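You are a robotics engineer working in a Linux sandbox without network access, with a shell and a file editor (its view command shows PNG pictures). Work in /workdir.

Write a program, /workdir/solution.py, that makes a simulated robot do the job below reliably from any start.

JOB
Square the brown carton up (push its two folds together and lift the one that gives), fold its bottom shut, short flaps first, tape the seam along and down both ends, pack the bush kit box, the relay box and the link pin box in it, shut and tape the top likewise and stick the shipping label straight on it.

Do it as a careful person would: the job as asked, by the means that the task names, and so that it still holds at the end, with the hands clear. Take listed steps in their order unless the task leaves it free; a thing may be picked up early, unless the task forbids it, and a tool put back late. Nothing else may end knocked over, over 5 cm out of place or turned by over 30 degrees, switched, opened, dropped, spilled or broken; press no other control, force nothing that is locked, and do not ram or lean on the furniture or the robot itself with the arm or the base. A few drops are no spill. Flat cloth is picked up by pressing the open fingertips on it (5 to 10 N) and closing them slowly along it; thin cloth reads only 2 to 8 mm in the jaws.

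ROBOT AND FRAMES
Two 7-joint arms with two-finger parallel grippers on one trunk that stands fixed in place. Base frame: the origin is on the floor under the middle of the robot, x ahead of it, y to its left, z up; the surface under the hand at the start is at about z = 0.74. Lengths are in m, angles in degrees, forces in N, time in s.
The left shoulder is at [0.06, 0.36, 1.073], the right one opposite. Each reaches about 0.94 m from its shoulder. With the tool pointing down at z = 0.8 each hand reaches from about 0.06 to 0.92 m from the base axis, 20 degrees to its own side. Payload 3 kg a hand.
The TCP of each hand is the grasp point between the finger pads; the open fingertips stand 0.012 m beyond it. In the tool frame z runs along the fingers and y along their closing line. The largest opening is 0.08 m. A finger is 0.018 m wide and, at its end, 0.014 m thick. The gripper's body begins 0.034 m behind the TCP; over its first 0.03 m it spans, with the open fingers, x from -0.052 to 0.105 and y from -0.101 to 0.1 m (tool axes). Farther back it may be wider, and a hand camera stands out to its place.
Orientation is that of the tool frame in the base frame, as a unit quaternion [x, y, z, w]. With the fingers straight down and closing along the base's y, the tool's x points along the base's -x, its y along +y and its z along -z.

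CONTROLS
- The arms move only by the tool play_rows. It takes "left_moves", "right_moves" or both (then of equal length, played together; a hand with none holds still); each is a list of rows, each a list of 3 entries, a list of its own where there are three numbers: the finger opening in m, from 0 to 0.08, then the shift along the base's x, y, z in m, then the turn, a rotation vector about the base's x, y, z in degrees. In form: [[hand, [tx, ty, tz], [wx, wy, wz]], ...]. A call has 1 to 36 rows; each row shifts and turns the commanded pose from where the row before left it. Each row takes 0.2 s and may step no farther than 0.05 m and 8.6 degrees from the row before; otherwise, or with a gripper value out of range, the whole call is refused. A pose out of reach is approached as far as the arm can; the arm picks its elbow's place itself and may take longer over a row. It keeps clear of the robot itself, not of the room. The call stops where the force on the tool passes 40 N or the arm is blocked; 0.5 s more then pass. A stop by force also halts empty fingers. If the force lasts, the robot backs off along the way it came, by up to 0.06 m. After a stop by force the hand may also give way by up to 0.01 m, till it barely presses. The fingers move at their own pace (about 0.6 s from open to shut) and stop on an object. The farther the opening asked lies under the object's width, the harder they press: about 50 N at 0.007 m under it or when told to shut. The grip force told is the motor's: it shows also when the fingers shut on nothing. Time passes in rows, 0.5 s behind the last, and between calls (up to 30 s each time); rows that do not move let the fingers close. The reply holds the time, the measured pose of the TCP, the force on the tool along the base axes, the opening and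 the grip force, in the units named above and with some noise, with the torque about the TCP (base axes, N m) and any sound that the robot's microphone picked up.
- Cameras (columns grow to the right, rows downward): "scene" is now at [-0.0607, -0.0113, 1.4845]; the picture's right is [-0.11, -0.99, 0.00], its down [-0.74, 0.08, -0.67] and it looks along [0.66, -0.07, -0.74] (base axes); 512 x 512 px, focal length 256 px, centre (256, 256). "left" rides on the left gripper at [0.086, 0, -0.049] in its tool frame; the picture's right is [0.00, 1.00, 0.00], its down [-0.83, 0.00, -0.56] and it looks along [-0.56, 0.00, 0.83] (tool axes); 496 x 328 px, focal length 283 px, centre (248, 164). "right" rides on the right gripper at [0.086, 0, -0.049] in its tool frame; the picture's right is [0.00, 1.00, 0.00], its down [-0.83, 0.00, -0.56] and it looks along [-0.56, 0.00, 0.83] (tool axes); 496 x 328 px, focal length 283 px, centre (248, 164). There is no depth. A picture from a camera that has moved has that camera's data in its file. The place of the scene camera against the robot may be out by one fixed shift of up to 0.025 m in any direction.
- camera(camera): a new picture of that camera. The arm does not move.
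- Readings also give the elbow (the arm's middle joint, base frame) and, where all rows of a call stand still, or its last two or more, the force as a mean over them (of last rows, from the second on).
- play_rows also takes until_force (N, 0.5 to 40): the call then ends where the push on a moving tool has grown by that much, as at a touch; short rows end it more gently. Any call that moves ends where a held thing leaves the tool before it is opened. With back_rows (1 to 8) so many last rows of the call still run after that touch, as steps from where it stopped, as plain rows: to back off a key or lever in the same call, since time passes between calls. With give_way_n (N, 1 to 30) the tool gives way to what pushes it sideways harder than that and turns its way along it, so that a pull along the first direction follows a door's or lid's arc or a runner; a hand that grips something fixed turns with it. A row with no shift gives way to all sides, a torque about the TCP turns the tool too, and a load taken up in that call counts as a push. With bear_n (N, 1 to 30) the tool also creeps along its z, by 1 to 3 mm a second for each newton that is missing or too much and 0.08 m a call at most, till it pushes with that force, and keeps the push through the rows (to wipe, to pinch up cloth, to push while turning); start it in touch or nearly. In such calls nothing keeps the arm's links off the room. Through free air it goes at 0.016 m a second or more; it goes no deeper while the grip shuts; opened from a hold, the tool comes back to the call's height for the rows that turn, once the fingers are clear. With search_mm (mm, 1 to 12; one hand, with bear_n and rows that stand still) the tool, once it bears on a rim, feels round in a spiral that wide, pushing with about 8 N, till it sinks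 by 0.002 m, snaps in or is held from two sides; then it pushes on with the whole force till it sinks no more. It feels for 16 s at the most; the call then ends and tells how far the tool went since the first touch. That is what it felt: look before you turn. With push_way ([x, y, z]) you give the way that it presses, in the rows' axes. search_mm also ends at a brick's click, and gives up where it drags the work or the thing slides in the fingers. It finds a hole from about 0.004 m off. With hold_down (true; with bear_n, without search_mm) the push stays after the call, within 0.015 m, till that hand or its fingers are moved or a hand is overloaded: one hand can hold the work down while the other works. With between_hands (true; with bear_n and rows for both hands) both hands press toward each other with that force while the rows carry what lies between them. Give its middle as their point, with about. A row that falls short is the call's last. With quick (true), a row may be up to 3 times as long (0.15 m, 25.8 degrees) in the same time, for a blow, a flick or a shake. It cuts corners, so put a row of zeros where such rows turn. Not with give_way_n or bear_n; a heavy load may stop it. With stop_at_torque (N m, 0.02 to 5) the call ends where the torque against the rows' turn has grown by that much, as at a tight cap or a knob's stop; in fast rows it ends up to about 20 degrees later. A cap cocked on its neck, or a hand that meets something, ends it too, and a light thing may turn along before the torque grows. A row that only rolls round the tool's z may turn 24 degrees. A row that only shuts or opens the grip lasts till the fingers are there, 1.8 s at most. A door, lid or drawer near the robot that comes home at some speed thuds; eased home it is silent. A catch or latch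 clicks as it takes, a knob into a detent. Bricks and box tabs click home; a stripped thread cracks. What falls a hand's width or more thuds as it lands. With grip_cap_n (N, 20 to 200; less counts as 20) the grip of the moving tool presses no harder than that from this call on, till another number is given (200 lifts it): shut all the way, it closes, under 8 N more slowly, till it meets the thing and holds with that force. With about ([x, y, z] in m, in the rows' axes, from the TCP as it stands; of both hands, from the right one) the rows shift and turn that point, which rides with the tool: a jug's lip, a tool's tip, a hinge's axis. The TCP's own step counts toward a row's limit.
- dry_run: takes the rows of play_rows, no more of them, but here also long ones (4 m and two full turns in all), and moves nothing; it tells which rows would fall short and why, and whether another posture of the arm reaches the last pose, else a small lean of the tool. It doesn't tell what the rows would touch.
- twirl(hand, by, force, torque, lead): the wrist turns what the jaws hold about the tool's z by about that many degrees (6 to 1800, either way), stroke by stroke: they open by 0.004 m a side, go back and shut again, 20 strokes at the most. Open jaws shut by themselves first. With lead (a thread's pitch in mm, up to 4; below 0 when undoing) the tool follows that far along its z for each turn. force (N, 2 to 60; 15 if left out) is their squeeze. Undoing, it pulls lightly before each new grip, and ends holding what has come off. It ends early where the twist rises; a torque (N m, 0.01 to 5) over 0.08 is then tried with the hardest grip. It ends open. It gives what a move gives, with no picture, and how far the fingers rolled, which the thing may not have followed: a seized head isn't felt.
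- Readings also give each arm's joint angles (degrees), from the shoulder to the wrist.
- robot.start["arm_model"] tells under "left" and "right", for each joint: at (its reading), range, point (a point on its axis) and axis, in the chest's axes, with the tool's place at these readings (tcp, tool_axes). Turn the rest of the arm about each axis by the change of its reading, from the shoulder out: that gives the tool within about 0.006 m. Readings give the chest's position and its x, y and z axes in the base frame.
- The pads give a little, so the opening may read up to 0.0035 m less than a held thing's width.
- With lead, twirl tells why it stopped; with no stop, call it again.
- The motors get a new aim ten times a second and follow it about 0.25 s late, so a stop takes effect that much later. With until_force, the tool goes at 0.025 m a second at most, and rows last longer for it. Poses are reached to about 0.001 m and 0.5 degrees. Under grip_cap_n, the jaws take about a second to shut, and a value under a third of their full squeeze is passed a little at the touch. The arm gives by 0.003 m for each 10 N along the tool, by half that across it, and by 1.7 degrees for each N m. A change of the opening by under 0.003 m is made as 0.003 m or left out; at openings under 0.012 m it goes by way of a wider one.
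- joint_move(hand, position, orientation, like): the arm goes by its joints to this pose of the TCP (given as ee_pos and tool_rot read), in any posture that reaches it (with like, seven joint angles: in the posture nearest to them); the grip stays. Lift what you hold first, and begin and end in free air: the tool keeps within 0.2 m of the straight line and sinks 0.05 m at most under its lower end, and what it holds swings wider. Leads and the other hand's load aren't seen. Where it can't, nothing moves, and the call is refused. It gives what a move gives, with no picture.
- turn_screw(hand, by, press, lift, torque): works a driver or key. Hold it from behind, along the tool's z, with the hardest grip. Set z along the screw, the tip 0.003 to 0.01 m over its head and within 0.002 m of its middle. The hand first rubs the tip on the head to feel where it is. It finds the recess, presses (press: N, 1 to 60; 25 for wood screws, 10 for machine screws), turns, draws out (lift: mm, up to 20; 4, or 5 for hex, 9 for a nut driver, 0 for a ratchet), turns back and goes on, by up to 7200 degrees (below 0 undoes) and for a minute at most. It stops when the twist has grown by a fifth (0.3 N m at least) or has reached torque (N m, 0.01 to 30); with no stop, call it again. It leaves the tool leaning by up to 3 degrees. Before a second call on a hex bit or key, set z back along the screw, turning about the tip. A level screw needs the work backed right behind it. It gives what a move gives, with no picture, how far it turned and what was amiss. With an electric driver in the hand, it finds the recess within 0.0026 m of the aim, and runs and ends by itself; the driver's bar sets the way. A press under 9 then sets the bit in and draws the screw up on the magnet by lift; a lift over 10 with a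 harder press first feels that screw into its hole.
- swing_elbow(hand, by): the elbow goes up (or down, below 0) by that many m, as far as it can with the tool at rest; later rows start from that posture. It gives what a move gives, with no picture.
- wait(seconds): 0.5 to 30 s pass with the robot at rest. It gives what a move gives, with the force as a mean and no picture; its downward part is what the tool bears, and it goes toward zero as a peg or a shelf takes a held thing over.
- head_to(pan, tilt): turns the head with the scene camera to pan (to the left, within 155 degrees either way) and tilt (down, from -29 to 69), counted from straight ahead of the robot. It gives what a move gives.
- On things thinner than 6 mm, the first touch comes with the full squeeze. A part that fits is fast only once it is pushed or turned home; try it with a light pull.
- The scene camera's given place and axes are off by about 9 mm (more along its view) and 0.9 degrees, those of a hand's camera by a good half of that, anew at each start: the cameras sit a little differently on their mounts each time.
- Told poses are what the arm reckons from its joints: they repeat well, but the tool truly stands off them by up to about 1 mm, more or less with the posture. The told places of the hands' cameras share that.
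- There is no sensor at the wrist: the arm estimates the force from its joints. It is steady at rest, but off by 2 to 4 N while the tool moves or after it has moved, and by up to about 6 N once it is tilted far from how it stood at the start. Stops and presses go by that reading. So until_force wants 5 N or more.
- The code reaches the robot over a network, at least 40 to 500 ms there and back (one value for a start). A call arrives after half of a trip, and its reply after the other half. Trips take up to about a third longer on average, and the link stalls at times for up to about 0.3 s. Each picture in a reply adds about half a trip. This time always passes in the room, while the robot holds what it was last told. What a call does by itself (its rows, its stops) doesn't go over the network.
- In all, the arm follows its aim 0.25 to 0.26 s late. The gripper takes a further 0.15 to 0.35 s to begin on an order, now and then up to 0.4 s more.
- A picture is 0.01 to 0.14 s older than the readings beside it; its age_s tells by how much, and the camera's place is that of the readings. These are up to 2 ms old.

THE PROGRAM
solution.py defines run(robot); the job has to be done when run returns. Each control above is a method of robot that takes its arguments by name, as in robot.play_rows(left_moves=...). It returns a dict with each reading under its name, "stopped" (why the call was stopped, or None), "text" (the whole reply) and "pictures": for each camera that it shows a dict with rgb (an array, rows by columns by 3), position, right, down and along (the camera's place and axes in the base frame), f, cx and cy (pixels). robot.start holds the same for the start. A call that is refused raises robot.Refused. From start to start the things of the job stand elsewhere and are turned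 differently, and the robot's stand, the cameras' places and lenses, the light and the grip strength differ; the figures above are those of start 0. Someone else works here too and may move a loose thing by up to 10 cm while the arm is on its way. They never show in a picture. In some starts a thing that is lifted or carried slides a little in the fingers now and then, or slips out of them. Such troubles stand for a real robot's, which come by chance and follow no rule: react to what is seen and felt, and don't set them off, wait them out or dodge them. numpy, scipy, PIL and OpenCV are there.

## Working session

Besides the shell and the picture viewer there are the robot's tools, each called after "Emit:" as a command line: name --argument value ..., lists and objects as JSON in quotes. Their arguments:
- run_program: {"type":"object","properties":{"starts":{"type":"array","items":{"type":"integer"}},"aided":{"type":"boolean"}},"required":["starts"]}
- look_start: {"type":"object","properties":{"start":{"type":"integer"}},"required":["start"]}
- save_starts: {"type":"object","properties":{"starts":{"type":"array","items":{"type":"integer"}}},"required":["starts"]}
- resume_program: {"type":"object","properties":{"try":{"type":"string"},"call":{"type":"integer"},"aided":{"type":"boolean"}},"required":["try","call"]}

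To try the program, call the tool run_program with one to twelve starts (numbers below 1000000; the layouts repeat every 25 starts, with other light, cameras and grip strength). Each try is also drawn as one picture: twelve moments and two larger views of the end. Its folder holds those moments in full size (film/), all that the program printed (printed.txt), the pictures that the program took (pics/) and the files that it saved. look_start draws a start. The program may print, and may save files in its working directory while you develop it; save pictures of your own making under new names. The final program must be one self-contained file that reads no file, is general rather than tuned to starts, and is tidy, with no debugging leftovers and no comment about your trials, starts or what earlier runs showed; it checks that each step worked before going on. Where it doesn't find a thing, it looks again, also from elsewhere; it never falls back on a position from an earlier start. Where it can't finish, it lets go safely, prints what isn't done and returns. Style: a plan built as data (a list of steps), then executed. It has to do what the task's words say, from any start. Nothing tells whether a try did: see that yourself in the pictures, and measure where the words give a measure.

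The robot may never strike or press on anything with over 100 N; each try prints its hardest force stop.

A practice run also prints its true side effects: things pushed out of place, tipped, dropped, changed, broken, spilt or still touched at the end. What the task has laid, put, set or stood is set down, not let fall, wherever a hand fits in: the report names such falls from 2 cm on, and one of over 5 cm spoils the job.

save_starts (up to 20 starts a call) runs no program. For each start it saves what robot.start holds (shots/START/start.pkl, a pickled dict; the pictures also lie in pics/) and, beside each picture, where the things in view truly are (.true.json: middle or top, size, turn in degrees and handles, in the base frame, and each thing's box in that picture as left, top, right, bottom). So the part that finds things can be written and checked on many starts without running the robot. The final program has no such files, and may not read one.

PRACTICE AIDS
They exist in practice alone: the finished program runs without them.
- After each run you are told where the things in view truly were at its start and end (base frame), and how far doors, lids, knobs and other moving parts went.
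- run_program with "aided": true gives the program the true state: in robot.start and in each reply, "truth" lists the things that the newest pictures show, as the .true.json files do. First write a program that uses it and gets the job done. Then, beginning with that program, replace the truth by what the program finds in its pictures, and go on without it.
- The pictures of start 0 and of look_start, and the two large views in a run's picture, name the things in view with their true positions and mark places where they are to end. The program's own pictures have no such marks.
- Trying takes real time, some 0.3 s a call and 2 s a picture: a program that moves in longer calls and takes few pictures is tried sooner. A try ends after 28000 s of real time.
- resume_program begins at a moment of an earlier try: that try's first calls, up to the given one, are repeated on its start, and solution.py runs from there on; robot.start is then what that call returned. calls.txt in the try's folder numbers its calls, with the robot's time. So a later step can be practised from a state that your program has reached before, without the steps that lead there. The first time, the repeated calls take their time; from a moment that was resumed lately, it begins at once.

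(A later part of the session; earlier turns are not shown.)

```bash
cd /workdir && ls && ls main tools src && cat main/a_base.py
```

```text
main
pics
runs
shots
solution.py
src
start0
tools
view
main:
a_base.py
b_vision.py

src:
ex1.py
ex10.py
ex11.py
ex12.py
ex13.py
ex14.py
ex15.py
ex16.py
ex17.py
ex18.py
ex19.py
ex2.py
ex20.py
ex21.py
ex22.py
ex23.py
ex24.py
ex25.py
ex26.py
ex27.py
ex28.py
ex29.py
ex3.py
ex30.py
ex31.py
ex32.py
ex33.py
ex34.py
ex35.py
ex36.py
ex4.py
ex5.py
ex6.py
ex7.py
ex8.py
ex9.py
kin.py
lib0.py

tools:
L
M
crop.py
hand.py
k1.py
k2.py
k3.py
mock.py
mockbot.py
mont.py
summ.py
t_scene.py
tile.py
tri.py
"""Squares up a flat carton, tapes its bottom, packs three boxes, tapes its top and labels it.

The job is the list PLAN near the end. Before it come the geometry, the arms, the vision and the
steps themselves. Lengths are in m, angles in degrees, forces in N, all in the base frame.
"""
from collections import namedtuple

import cv2
import numpy as np
from scipy.spatial.transform import Rotation


class Trouble(Exception):
    """A move or a check did not come out as it should."""


def require(condition, complaint):
    if not condition:
        raise Trouble(complaint)


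# ---------------------------------------------------------------------------------------------
# Geometry
# ---------------------------------------------------------------------------------------------

TABLE = 0.74
HANDS = ("left", "right")
SIDE = {"left": 1, "right": -1}
AHEAD, LEFT, UP = np.eye(3)

# A goal for one hand; an entry that is None stays as it is.
Pose = namedtuple("Pose", "p R grip", defaults=(None, None, None))


def vec(*values):
    return np.array(values, float)


def sin(degrees):
    return np.sin(np.radians(degrees))


def cos(degrees):
    return np.cos(np.radians(degrees))


def unit(vector):
    return vector / np.linalg.norm(vector)


def way(degrees):
    """The level unit vector with this heading."""
    return vec(cos(degrees), sin(degrees), 0)


def wrap(angle, period=360.0, near=0.0):
    """The angle that equals this one, up to whole periods, and lies closest to `near`."""
    return near + (angle - near + period / 2) % period - period / 2


def turn(axis, degrees):
    return Rotation.from_rotvec(unit(axis) * degrees, degrees=True).as_matrix()


def axes(x, z):
    return np.column_stack([x, np.cross(z, x), z])


def tool(heading, tilt=0.0, camera=-1):
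    """Fingers that point down, swung toward `heading` by `tilt` and closing across it.

    The hand camera is ahead of the fingers (1) or behind them (-1).
    """
    ahead = way(heading)
    return axes(camera * (ahead * cos(tilt) + UP * sin(tilt)), ahead * sin(tilt) - UP * cos(tilt))


def raised(pose, by):
    return pose._replace(p=pose.p + UP * by)


def block(xs, ys, zs):
    """All combinations of the given coordinates, as rows."""
    return np.array(np.meshgrid(xs, ys, zs), float).reshape(3, -1).T


# ---------------------------------------------------------------------------------------------
# The hands' shape, and their distance from the things on the table
# ---------------------------------------------------------------------------------------------

FINGER_TIP = 0.012
FINGER_HALF_WIDTH = 0.009
FINGER_THICKNESS = 0.014
WIDE_OPEN = 0.08
CAMERA_AT = vec(0.086, 0, -0.049)
CAMERA_LEAN = 34.2

# An upright block that stands on the table: middle, heading, half sizes and height of its top.
Obstacle = namedtuple("Obstacle", "x y yaw half_x half_y top")


def fingertips_at(point, R, grip=None, normal=None):
    """The pose that puts the fingertips on a point; on a slanted surface their leading edge."""
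    edge = 0.0 if normal is None else np.clip(6 * normal @ R[:, 0], -1, 1)
    return Pose(point - R[:, 2] * FINGER_TIP + R[:, 0] * FINGER_HALF_WIDTH * edge, R, grip)


def hand_points(pose):
    """Points spread over the fingers, the gripper's body, its camera and the wrist."""
    inner = pose.grip / 2
    outer = inner + FINGER_THICKNESS
    parts = [
        block((-0.009, 0.009), (-outer, -inner, inner, outer), (FINGER_TIP, -0.012)),
        block((-0.012, 0.012), (-outer - 0.014, outer + 0.014), (-0.03,)),
        block((-0.028, 0, 0.028), np.linspace(-0.104, 0.104, 11), (-0.036, -0.075, -0.112)),
        block((-0.055,), (-0.04, 0, 0.04), (-0.04, -0.075, -0.112)),
        block((0.05, 0.07, 0.09, 0.11), (-0.024, 0, 0.024), (-0.04, -0.085)),
        np.array([way(angle) * 0.05 - UP * back
                  for angle in range(0, 360, 30) for back in (0.12, 0.16, 0.2, 0.24)]),
    ]
    return pose.p + np.vstack(parts) @ pose.R.T


def gap(points, obstacles):
    """The least distance between the points and the obstacles, below 0 where one is inside."""
    least = 1.0
    for item in obstacles:
        offset = points - vec(item.x, item.y, item.top)
        beyond = np.column_stack([abs(offset @ way(item.yaw)) - item.half_x,
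                                  abs(offset @ way(item.yaw + 90)) - item.half_y, offset[:, 2]])
        distance = np.linalg.norm(np.maximum(beyond, 0), axis=1) + np.minimum(beyond.max(1), 0)
        least = min(least, distance.min())
    return least


def clearance(poses, obstacles):
    return gap(np.vstack([hand_points(pose) for pose in poses]), obstacles)


# ---------------------------------------------------------------------------------------------
# The arms
# ---------------------------------------------------------------------------------------------

REST_POSTURE = (10, 5, 4, 115, 0, 60, 15)


def rest_pose(hand):
    return Pose(vec(0.52, 0.45 * SIDE[hand], 1.12), tool(0))


class Chain:
    """The kinematics of one arm, for choosing postures and judging reach."""

    def __init__(self, start, hand):
        model, chest = start["arm_model"][hand], np.array(start["chest position"])
        self.at = np.radians(model["at"])
        self.low, self.high = np.radians(model["range"]).T
        self.points = np.array(model["point"]) + chest
        self.axes = np.array([unit(np.array(axis, float)) for axis in model["axis"]])
        self.crosses = [np.cross(np.eye(3), axis) for axis in self.axes]
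        self.tcp = np.array(model["tcp"]) + chest
        self.tool = Rotation.from_matrix(np.array(model["tool_axes"]).T).as_matrix()

    def forward(self, q):
        """The tool's pose at these joint angles (radians), and the Jacobian there."""
        R, shift, points, directions = np.eye(3), np.zeros(3), [], []
        for point, axis, cross, angle in zip(self.points, self.axes, self.crosses, q - self.at):
            points.append(R @ point + shift)
            directions.append(R @ axis)
            step = np.eye(3) + np.sin(angle) * cross + (1 - np.cos(angle)) * cross @ cross
            shift = shift + R @ (point - step @ point)
            R = R @ step
        p, directions = R @ self.tcp + shift, np.array(directions)
        jacobian = np.vstack([np.cross(directions, p - np.array(points)).T, 0.3 * directions.T])
        return Pose(p, R @ self.tool), jacobian

    def solve(self, goal, like):
        """Joint angles near `like` for the goal, and the degrees left to the nearest joint stop.

        The margin is negative where the goal is out of reach.
        """
        q = np.radians(like)
        for _ in range(40):
            pose, jacobian = self.forward(q)
            twist = Rotation.from_matrix(goal.R @ pose.R.T).as_rotvec()
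            error = np.r_[goal.p - pose.p, 0.3 * twist]
            if np.linalg.norm(error) < 5e-4:
                return np.degrees(q), np.degrees(np.minimum(q - self.low, self.high - q).min())
            change = jacobian.T @ np.linalg.solve(jacobian @ jacobian.T + 1e-4 * np.eye(6), error)
            q = np.clip(q + change * min(1, 0.3 / abs(change).max()), self.low, self.high)
        return np.degrees(q), -1.0


class Arms:
    """Moves both arms through goals given as absolute poses."""

    def __init__(self, robot):
        self.robot = robot
        self.reading = dict(robot.start)
        self.chain = {hand: Chain(robot.start, hand) for hand in HANDS}
        self.aim = {hand: self.measured(hand, WIDE_OPEN) for hand in HANDS}
        self.ceiling = TABLE + 0.3

    def call(self, control, **arguments):
        reply = getattr(self.robot, control)(**arguments)
        self.reading.update(reply)
        return reply

    def measured(self, hand, grip=None):
        return Pose(np.array(self.reading[hand + "_ee_pos"], float),
                    Rotation.from_quat(self.reading[hand + "_tool_rot"]).as_matrix(), grip)

    def force(self, hand):
        return np.array(self.reading[hand + "_wrist_force"], float)

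    def opening(self, hand):
        return self.reading[hand + "_grip_width"]

    def take_up(self, hands):
        """After a stop, the commanded poses are the measured ones."""
        for hand in hands:
            self.aim[hand] = self.measured(hand, self.aim[hand].grip)

    def rows(self, paths, step, spin, least, ramp):
        """Rows that lead through the goals, with both hands reaching theirs at the same time."""
        rows = {hand: [] for hand in paths}
        for goals in zip(*paths.values()):
            legs, count = [], least
            for hand, goal in zip(paths, goals):
                start = self.aim[hand]
                goal = Pose(*(old if new is None else new for old, new in zip(start, goal)))
                shift = goal.p - start.p
                twist = Rotation.from_matrix(goal.R @ start.R.T).as_rotvec(degrees=True)
                count = max(count, np.linalg.norm(shift) / step, np.linalg.norm(twist) / spin)
                legs.append((hand, start.grip if ramp else goal.grip, goal.grip, shift, twist))
                self.aim[hand] = goal
            count = int(np.ceil(count))
            for hand, first, last, shift, twist in legs:
                rows[hand] += [[float(grip), (shift / count).tolist(), (twist / count).tolist()]
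                               for grip in np.linspace(first, last, count + 1)[1:]]
        return rows

    def move(self, paths, step=0.04, spin=8.0, least=1, ramp=False, **options):
        """Lead each hand through its list of poses. True where `until_force` felt a touch."""
        rows = self.rows(paths, step, spin, least, ramp)
        for first in range(0, len(rows[next(iter(rows))]), 36):
            batch = {hand + "_moves": moves[first:first + 36] for hand, moves in rows.items()}
            reply = self.call("play_rows", **batch, **options)
            stopped = reply["stopped"]
            if stopped:
                self.take_up(HANDS if "limit" in stopped else paths)
                require("as was asked" in stopped, stopped)
                return True
            for hand in paths:
                if any(key.startswith(hand) and "out of reach" in key for key in reply):
                    short = np.linalg.norm(self.aim[hand].p - self.measured(hand).p)
                    self.take_up([hand] if short < 0.012 else paths)
                    require(short < 0.012, f"the {hand} arm does not reach")
        return False

    def go(self, hand, *poses, **options):
        return self.move({hand: poses}, **options)

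    def both(self, poses_of, **options):
        """Move both hands at once, through the poses that `poses_of(hand)` lists."""
        return self.move({hand: poses_of(hand) for hand in HANDS}, **options)

    def grasp(self, hand, force):
        """Shut the fingers and give the width that they stopped at."""
        self.go(hand, Pose(grip=0.0), grip_cap_n=force)
        return self.opening(hand)

    def overhead(self, pose):
        """The pose, raised as far as needed for the whole hand to pass over everything."""
        lowest = hand_points(pose._replace(grip=WIDE_OPEN))[:, 2].min()
        return raised(pose, max(0.0, self.ceiling - lowest))

    def rise(self, *hands):
        paths = {hand: [self.overhead(self.aim[hand])] for hand in hands}
        if any(path[0].p[2] > self.aim[hand].p[2] + 0.003 for hand, path in paths.items()):
            self.move(paths)

    def posture(self, hand, pose, like=None):
        """Joint angles for a pose and their margin; by default the rest posture, rolled to suit."""
        if like is None:
            outward = np.degrees(np.arctan2(SIDE[hand] * pose.p[1] - 0.36, pose.p[0] - 0.06))
            camera = np.degrees(np.arctan2(SIDE[hand] * pose.R[1, 0], pose.R[0, 0]))
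            like = REST_POSTURE[:6] + (wrap(camera - outward - 165, near=-45),)
        return self.chain[hand].solve(pose, like)

    def swing(self, hand, pose, angles, splits=2):
        """Go by the joints; a way that is refused is tried in two halves."""
        try:
            reply = self.call("joint_move", hand=hand, position=pose.p.tolist(),
                              orientation=Rotation.from_matrix(pose.R).as_quat().tolist(),
                              like=[float(angle) for angle in angles])
        except self.robot.Refused as refusal:
            require(splits > 0, f"the {hand} arm finds no way: {refusal}")
            between = (np.array(self.reading[hand + "_joint angles"]) + angles) / 2
            half = self.overhead(self.chain[hand].forward(np.radians(between))[0])
            self.swing(hand, half, self.chain[hand].solve(half, between)[0], splits - 1)
            self.swing(hand, pose, angles, splits - 1)
            return
        self.aim[hand] = pose._replace(grip=self.aim[hand].grip)
        if reply["stopped"]:
            self.take_up([hand])
            raise Trouble(reply["stopped"])

    def travel(self, hand, pose, like=None):
        """Rise, then go by the joints to a place overhead of the pose, in the posture given."""
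        self.rise(hand)
        goal = self.overhead(pose)
        self.swing(hand, goal, self.posture(hand, goal, like)[0])

    def rest(self, *hands):
        away = [hand for hand in hands
                if np.linalg.norm(self.aim[hand].p - rest_pose(hand).p) > 0.01]
        if away:
            self.rise(*away)
        for hand in away:
            self.travel(hand, rest_pose(hand))
```

```bash
cd /workdir && cat main/b_vision.py && cat tools/t_scene.py
```

```text
# ---------------------------------------------------------------------------------------------
# The things of the job, as convex parts whose outline can be matched with a picture
# ---------------------------------------------------------------------------------------------

# Shares of red, green and blue, with the light balanced so that the table is grey.
GREY = np.full(3, 1 / 3)
COLOURS = {"grey": GREY, "brown": vec(0.41, 0.335, 0.255), "orange": vec(0.5, 0.32, 0.18),
           "red": vec(0.58, 0.22, 0.2), "yellow": vec(0.47, 0.39, 0.14),
           "green": vec(0.26, 0.42, 0.32), "blue": vec(0.23, 0.3, 0.47)}

CARD = 0.0035
HALF_LENGTH, HALF_WIDTH = 0.11375, 0.0785
FLAP = 0.075
FLAT_SIZE = (0.377, 0.252, 0.01)
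LABEL_SIZE = (0.114, 0.076, 0.0005)
FEEDER_HEIGHT = 0.075
BOX_SIZES = {"relay box": (0.05, 0.044, 0.036), "bush kit box": (0.09, 0.052, 0.036),
             "link pin box": (0.085, 0.036, 0.03)}

# Where a rigid thing is: the middle of its foot, its heading and how far its nose dips.
Place = namedtuple("Place", "x y yaw z dip", defaults=(TABLE, 0.0))

# The squared-up carton: its middle, the heading of its seam, the height of the long flaps'
# hinges, its shear, and how far each upper flap is folded in from upright.
Carton = namedtuple("Carton", "x y yaw z skew left right short", defaults=(0.0, 0.0, 0.0, 0.0))

# parts(place) lists convex parts; the thing looks the same after a turn by `period`.
Thing = namedtuple("Thing", "colour parts period foot height distance")


def middle(place, height=0.0):
    return vec(place.x, place.y, place.z + height)


def orientation(place):
    return turn(UP, place.yaw) @ turn(LEFT, place.dip)


def rigid(*parts):
    return lambda place: [middle(place) + part @ orientation(place).T for part in parts]


def cuboid(size):
    return block((-size[0] / 2, size[0] / 2), (-size[1] / 2, size[1] / 2), (0, size[2]))


def carton_parts(carton):
    along = way(carton.yaw)
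    across = way(carton.yaw + 90 - carton.skew)
    hinges = [middle(carton) + along * HALF_LENGTH * a + across * HALF_WIDTH * b
              for a in (-1, 1) for b in (-1, 1)]
    parts = [np.array(hinges + [corner - UP * (carton.z - TABLE) for corner in hinges])]
    for outward, reach, span, drop, angle in (
            (across, HALF_WIDTH, along * (HALF_LENGTH - CARD), 0.0, carton.left),
            (-across, HALF_WIDTH, along * (HALF_LENGTH - CARD), 0.0, carton.right),
            (along, HALF_LENGTH, across * (HALF_WIDTH - CARD), CARD, carton.short),
            (-along, HALF_LENGTH, across * (HALF_WIDTH - CARD), CARD, carton.short)):
        hinge = middle(carton, -drop) + outward * (reach - CARD / 2)
        length = (UP * cos(angle) - outward * sin(angle)) * FLAP
        face = (UP * sin(angle) + outward * cos(angle)) * CARD / 2
        parts.append(hinge + block((-1, 1), (0, 1), (-1, 1)) @ np.array([span, length, face]))
    return parts


GUN_HANDLE = block((-0.1535, -0.0335), (-0.0285, -0.0085), (0.014, 0.05))
GUN_HUB = np.array([vec(0.03, 0.008, 0.054) + way(angle) * 0.036 for angle in range(0, 360, 15)])

THINGS = {
    "flat carton": Thing("brown", rigid(cuboid(FLAT_SIZE)), 180, TABLE, 0.01, 0.46),
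    "tape gun": Thing("red", rigid(GUN_HANDLE, GUN_HUB), 360, TABLE, 0.045, 0.3),
    "label": Thing("white", rigid(cuboid(LABEL_SIZE)), 180, TABLE + FEEDER_HEIGHT, 0.0, 0.22),
    "carton": Thing("brown", carton_parts, 180, None, -0.04, 0.46),
    **{name: Thing(colour, rigid(cuboid(BOX_SIZES[name])), 180, TABLE, 0.02, 0.22)
       for name, colour in (("relay box", "yellow"), ("bush kit box", "blue"),
                            ("link pin box", "green"))},
}


# ---------------------------------------------------------------------------------------------
# Vision
# ---------------------------------------------------------------------------------------------

class Camera:
    """What is learnt about one camera: how it really sits, and how it sees the table's grey."""

    def __init__(self, name):
        self.name = name
        self.mount = np.zeros(6)
        self.doubt = np.repeat((0.018, 0.014) if name == "scene" else (0.005, 0.008), 3)
        self.table = None


class View:
    """One picture, with the geometry that ties it to the base frame."""

    def __init__(self, camera, picture, opening=None):
        self.camera = camera
        self.position = np.array(picture["position"], float)
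        self.axes = np.column_stack([picture[key] for key in ("right", "down", "along")])
        self.focal = picture["f"]
        self.centre = vec(picture["cx"], picture["cy"]) - 0.5
        rgb = cv2.GaussianBlur(np.asarray(picture["rgb"], np.float32), (0, 0), 0.7)
        self.size = rgb.shape[:2]
        self.free = np.ones(self.size, bool) if opening is None else ~self.fingers(opening)
        if camera.table is None:
            camera.table = self.table_colour(rgb)
        self.rgb = rgb / camera.table
        self.chroma = (self.rgb + 0.04) / (self.rgb.sum(2, keepdims=True) + 0.12)

    def fingers(self, opening):
        """The pixels that the camera's own hand may cover."""
        lean = turn(LEFT, -CAMERA_LEAN) @ axes(LEFT, UP)
        covered = np.zeros(self.size, np.uint8)
        for side in (-1, 1):
            finger = np.vstack([
                block((-0.014, 0.014), (opening / 2 - 0.005, opening / 2 + 0.02), (0.017,)),
                block((-0.017, 0.017), (opening / 2 - 0.005, opening / 2 + 0.04), (-0.034,))])
            local = (finger * vec(1, side, 1) - CAMERA_AT) @ lean
            pixels = self.centre + self.focal * local[:, :2] / local[:, 2:]
            cv2.fillConvexPoly(covered, cv2.convexHull(pixels.round().astype(np.int32)), 1)
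        return cv2.dilate(covered, np.ones((15, 15), np.uint8)) > 0

    def table_colour(self, rgb):
        spots = block(np.arange(0.6, 0.93, 0.01), np.arange(-0.5, 0.5, 0.01), (TABLE,))
        samples = self.sample(rgb, spots)[self.shows(self.project(spots))]
        total = samples.sum(1)
        plain = samples[(np.ptp(samples, axis=1) < 0.11 * total) & (total > 150) & (total < 560)]
        require(len(plain) > 50, f"the {self.camera.name} camera does not show the table")
        return np.median(plain, axis=0)

    def project(self, points, mount=None):
        mount = self.camera.mount if mount is None else mount
        local = (points - self.position) @ self.axes - mount[:3]
        local = local + np.cross(local, mount[3:])
        return self.centre + self.focal * local[:, :2] / np.maximum(local[:, 2:], 0.02)

    def ground(self, pixel, height):
        """The point at this height that a pixel shows."""
        mount = self.camera.mount
        local = np.r_[(pixel - self.centre) / self.focal, 1]
        ray = self.axes @ (local - np.cross(local, mount[3:]))
        origin = self.position + self.axes @ mount[:3]
        return origin + ray * (height - origin[2]) / min(ray[2], -0.05)

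    def shows(self, pixels, border=3):
        """Which pixels lie in the picture and clear of the fingers."""
        columns, rows = pixels.round().astype(int).T
        inside = ((columns >= border) & (columns < self.size[1] - border)
                  & (rows >= border) & (rows < self.size[0] - border))
        return inside & self.free[rows * inside, columns * inside]

    def sample(self, image, points):
        return interpolate(image, self.project(points)[:, None])[:, 0]

    def mask(self, *colours):
        """The pixels that are closer to one of these colours than to any other."""
        if colours == ("white",):
            return (self.rgb.min(2) > 1.35) & self.free
        distances = [np.linalg.norm(self.chroma - value, axis=2) for value in COLOURS.values()]
        wanted = [list(COLOURS).index(colour) for colour in colours]
        return np.isin(np.argmin(distances, axis=0), wanted) & self.free

    def likeness(self, colour):
        """A smooth picture that is about 1 on this colour and about 0 round it."""
        if colour == "white":
            return np.float32(self.rgb[..., 2] / 1.6)
        if colour == "red":
            return np.float32(np.clip((self.chroma[..., 0] - self.chroma[..., 1]) / 0.33, 0, 1.2))
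        line = COLOURS[colour] - GREY
        along = (self.chroma - GREY) @ line / (line @ line)
        aside = np.linalg.norm(self.chroma - GREY - along[..., None] * line, axis=2)
        penalty = np.maximum(aside / np.linalg.norm(line) - 0.45, 0)
        return np.float32(np.clip(np.clip(along, 0, 1.2) - 2 * penalty, 0, None))

    def cover(self, parts):
        """The pixels that the parts would cover."""
        covered = np.zeros(self.size, np.uint8)
        for part in parts:
            corners = np.clip(self.project(part) * 16, -1e5, 1e5).round().astype(np.int32)
            cv2.fillConvexPoly(covered, cv2.convexHull(corners), 1, shift=4)
        return covered > 0

    def outline(self, parts):
        """Visible points of the parts' joint outline: weights on their corners, and normals."""
        pixels = self.project(np.vstack(parts))
        weights, normals, first = [], [], 0
        for part in parts:
            own = pixels[first:first + len(part)]
            hull = first + cv2.convexHull(np.float32(own), returnPoints=False)[:, 0]
            for a, b in zip(hull, np.roll(hull, -1)):
                edge = pixels[b] - pixels[a]
                length = np.linalg.norm(edge)
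                count = int(min(length / 3 + 0.5, 120))
                for share in (np.arange(count) + 0.5) / max(count, 1):
                    weights.append(np.zeros(len(pixels)))
                    weights[-1][[a, b]] = 1 - share, share
                    normals.append(vec(edge[1], -edge[0]) / length)
            first += len(part)
        weights, normals = np.reshape(weights, (-1, len(pixels))), np.reshape(normals, (-1, 2))
        points = weights @ pixels
        keep = self.shows(points, 5)
        columns, rows = ((points + 2.5 * normals) * keep[:, None]).round().astype(int).T
        keep &= ~self.cover(parts)[rows, columns]
        return weights[keep], normals[keep]


def interpolate(image, pixels):
    return cv2.remap(np.float32(image), np.float32(pixels[..., 0]), np.float32(pixels[..., 1]),
                     cv2.INTER_LINEAR, borderMode=cv2.BORDER_REPLICATE)


def edge_offsets(likeness, points, normals, reach):
    """How far out along each normal the colour ends, and whether it clearly does."""
    steps = np.arange(-reach - 2, reach + 2.01, 0.5)
    lines = points[:, None] + normals[:, None] * steps[:, None]
    beside = normals[:, None, ::-1] * (1, -1)
    profile = sum(interpolate(likeness, lines + beside * shift) for shift in (-1, 0, 1)) / 3
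    drop = profile[:, :-8] - profile[:, 8:]
    slope = np.maximum(profile[:, 3:-5] - profile[:, 5:-3], 0)
    steps = steps[4:-4]
    best = np.argmax(drop * np.exp(-0.5 * (steps / reach) ** 2), axis=1)
    near = slope ** 2 * (abs(steps - steps[best, None]) <= 2)
    return near @ steps / (near.sum(1) + 1e-9), drop[np.arange(len(best)), best] > 0.25


def fit(views, thing, guess, doubt, calibrate=False, reaches=(18, 12, 8, 5, 4, 3, 3)):
    """Move the thing's model until its outline lies on the colour edges in all the views.

    `doubt` gives the spread of each free entry of the guess. With `calibrate` the cameras'
    mounts are fitted too. Gives the result and the share of the outline that was matched.
    """
    cameras = list(dict.fromkeys(view.camera for view in views)) if calibrate else []
    spread = np.concatenate([list(doubt.values())] + [camera.doubt for camera in cameras])
    prior = np.concatenate([[getattr(guess, key) for key in doubt], np.zeros(6 * len(cameras))])
    values = np.concatenate([prior[:len(doubt)]] + [camera.mount for camera in cameras])
    likenesses = [view.likeness(thing.colour) for view in views]

    def unpack(values):
        mounts = dict(zip(cameras, values[len(doubt):].reshape(-1, 6)))
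        return guess._replace(**dict(zip(doubt, values))), mounts

    def corners(values):
        place, mounts = unpack(values)
        points = np.vstack(thing.parts(place))
        return [view.project(points, mounts.get(view.camera)) for view in views]

    share = 0.0
    for reach in reaches:
        parts, now = thing.parts(unpack(values)[0]), corners(values)
        nudged = [corners(values + 0.01 * nudge) for nudge in np.diag(spread)]
        slopes, misses, total = [], [], 0
        for index, view in enumerate(views):
            weights, normals = view.outline(parts)
            if len(weights):
                offsets, clear = edge_offsets(likenesses[index], weights @ now[index], normals,
                                              reach)
                moves = [(weights @ (other[index] - now[index]) * normals).sum(1) * 100
                         for other in nudged]
                slopes.append(np.transpose(moves)[clear])
                misses.append(offsets[clear])
                total += len(weights)
        if total < 20:
            return guess, 0.0
        slopes, misses, change = np.vstack(slopes), np.concatenate(misses), np.zeros(len(values))
        for scale in (reach, reach / 2, reach / 4):
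            trust = 0.2 / (1 + ((misses - slopes @ change) / scale) ** 2)
            change = np.linalg.solve(slopes.T * trust @ slopes + np.eye(len(values)),
                                     slopes.T * trust @ misses + (prior - values) / spread)
        values = values + change * spread
        share = np.sum(abs(misses - slopes @ change) < 1.5) / total
        for camera, mount in unpack(values)[1].items():
            camera.mount = mount
    return unpack(values)[0], share


def centroid(mask):
    moments = cv2.moments(np.uint8(mask), True)
    return vec(moments["m10"], moments["m01"]) / max(moments["m00"], 1)


def blobs(mask, join):
    """The largest patches of a mask; pieces less than `join` pixels apart count as one."""
    mask = cv2.morphologyEx(np.uint8(mask), cv2.MORPH_OPEN, np.ones((2, 2), np.uint8), anchor=(0, 0))
    size = 2 * int(join / 2) + 1
    labels = cv2.connectedComponents(cv2.dilate(mask, np.ones((size, size), np.uint8)))[1] * mask
    areas = np.bincount(labels.ravel())[1:]
    return [labels == index + 1 for index in np.argsort(-areas)[:6] if areas[index] >= 15]


def filled(blob):
    """A patch with its print and other gaps filled in."""
    hull = cv2.convexHull(cv2.findNonZero(np.uint8(blob)))
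    return cv2.fillConvexPoly(np.zeros(blob.shape, np.uint8), hull, 1) > 0


def sketch(view, thing, guess, allowed):
    """Roughly where the thing is, from the patch of its colour that its shape covers best.

    Only places that `allowed(x, y)` accepts count. Gives None where no patch fits.
    """
    height = guess.z + thing.height
    scale = view.focal / np.linalg.norm(view.ground(view.centre, height) - view.position)
    whole = len(thing.parts(guess)) != 2
    colours = ("brown", "orange") if thing is THINGS["carton"] else (thing.colour,)
    best, best_overlap = None, 0.5
    for blob in blobs(view.mask(*colours), scale * (0.008 if whole else 0.06)):
        blob = filled(blob) & view.free if whole else blob
        spot = view.ground(centroid(blob), height)
        if not allowed(*spot[:2]):
            continue
        for yaw in np.arange(0, thing.period, 10.0):
            place = guess._replace(x=spot[0], y=spot[1], yaw=yaw)
            for _ in range(3):
                cover = view.cover(thing.parts(place)) & view.free
                shift = spot - view.ground(centroid(cover), height)
                place = place._replace(x=place.x + shift[0], y=place.y + shift[1])
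            overlap = np.sum(cover & blob) / np.sum(cover | blob)
            if overlap > best_overlap:
                best, best_overlap = place, overlap
    return best


def table_edges(view):
    """The table's near edge (x) and its left and right edges (y), from the head camera."""
    xs, ys = np.arange(0.4, 1.1, 0.005), np.arange(-0.9, 0.9, 0.005)
    spots = block(xs, ys, (TABLE,))
    shade = view.sample(view.rgb.mean(2), spots).reshape(len(ys), len(xs))
    tint = view.sample(np.linalg.norm(view.chroma - GREY, axis=2), spots).reshape(shade.shape)
    step = np.median((shade[:, 4:] - shade[:, :-4])[abs(ys) < 0.5], axis=0)
    near = xs[2 + np.argmax(step * (xs[2:-2] < 0.66))]
    unlike = np.maximum(abs(np.log(shade + 0.01)) / 0.35, tint / 0.03) > 1
    off_table = unlike[:, (xs > near + 0.02) & (xs < near + 0.5)].mean(1)
    edges = []
    for side in (1, -1):
        outward, flags = ys[::side] * side, off_table[::side]
        jump = [flags[i:i + 8].mean() - flags[i - 12:i].mean() if 0.45 < y < 0.85 else -1
                for i, y in enumerate(outward)]
        edges.append(side * outward[np.argmax(jump)])
    return near, edges[0], edges[1]


def board_foot(view):
    """How far ahead the nearest part of the leaflet's board meets the table."""
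    xs, ys = np.arange(0.82, 1.2, 0.005), np.arange(-0.5, 0.55, 0.005)
    white = view.sample(view.rgb.min(2), block(xs, ys, (TABLE,))).reshape(len(ys), len(xs)) > 1.4
    patches = [patch for patch in blobs(white, 1) if patch.any(1).sum() > 45]
    return xs[np.argmax(patches[0].sum(0) > 2)] if patches else xs[-1]
import pickle,json,sys,time,numpy as np
exec(open('main/a_base.py').read()+open('main/b_vision.py').read())
NM={'flat carton':'brown carton inside','tape gun':'red tape gun','label':'shipping label'}
out=[]
for s in range(25):
    st=pickle.load(open(f'shots/{s}/start.pkl','rb')); d=json.load(open(f'shots/{s}/pics/000_scene.true.json')); T={t['name']:t for t in (d['things'] if isinstance(d,dict) else d)}
    v=View(Camera('scene'),st['pictures']['scene']); e=table_edges(v); bf=board_foot(v); o=[]; im=np.ascontiguousarray(st['pictures']['scene']['rgb']); t0=time.time()
    im=cv2.resize(im,None,fx=2,fy=2)
    for n,th in THINGS.items():
        if n=='carton': continue
        p=sketch(v,th,Place(0,0,0,th.foot),lambda x,y:0.45<x<1.1 and e[2]<y<e[1]); t=T.get(NM.get(n,n))
        if p is None: o.append(n[:4]+(' -' if t is None else ' MISS')); continue
        p,q=fit([v],th,p,dict(x=.02,y=.02,yaw=15),reaches=(4,3,2))
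        for part in th.parts(p): cv2.polylines(im,[cv2.convexHull((v.project(part)*2+.5).round().astype('i4'))],True,(255,0,255))
        c=t and t.get('centre',t.get('top')); o.append('%s %s %.1f'%(n[:4],'?' if t is None else '%3d %3d %3d'%((p.x-c[0])*1e3,(p.y-c[1])*1e3,wrap(p.yaw-t['yaw']-(90 if n=='label' else 0),th.period)),q))
    cv2.polylines(im,[(v.project(np.array([[1.1,e[1],TABLE],[e[0],e[1],TABLE],[e[0],e[2],TABLE],[1.1,e[2],TABLE]]))*2).round().astype('i4')],False,(0,255,0))
    cv2.polylines(im,[(v.project(np.array([[bf,-.4,TABLE],[bf,.4,TABLE]]))*2).round().astype('i4')],False,(0,255,255))
    c=(v.project(np.array([[0.78,0,TABLE]]))[0]*2).astype(int); out.append(cv2.resize(im[c[1]-120:c[1]+130,c[0]-350:c[0]+350],(400,143),interpolation=cv2.INTER_AREA))
    print(s,np.round(e,2),round(bf,2),' | '.join(o),'%.1fs'%(time.time()-t0))
out+=[out[0]*0]*3; cv2.imwrite('view/a.png',np.vstack([np.hstack(out[i*4:i*4+4]) for i in range(7)])[...,::-1])
```

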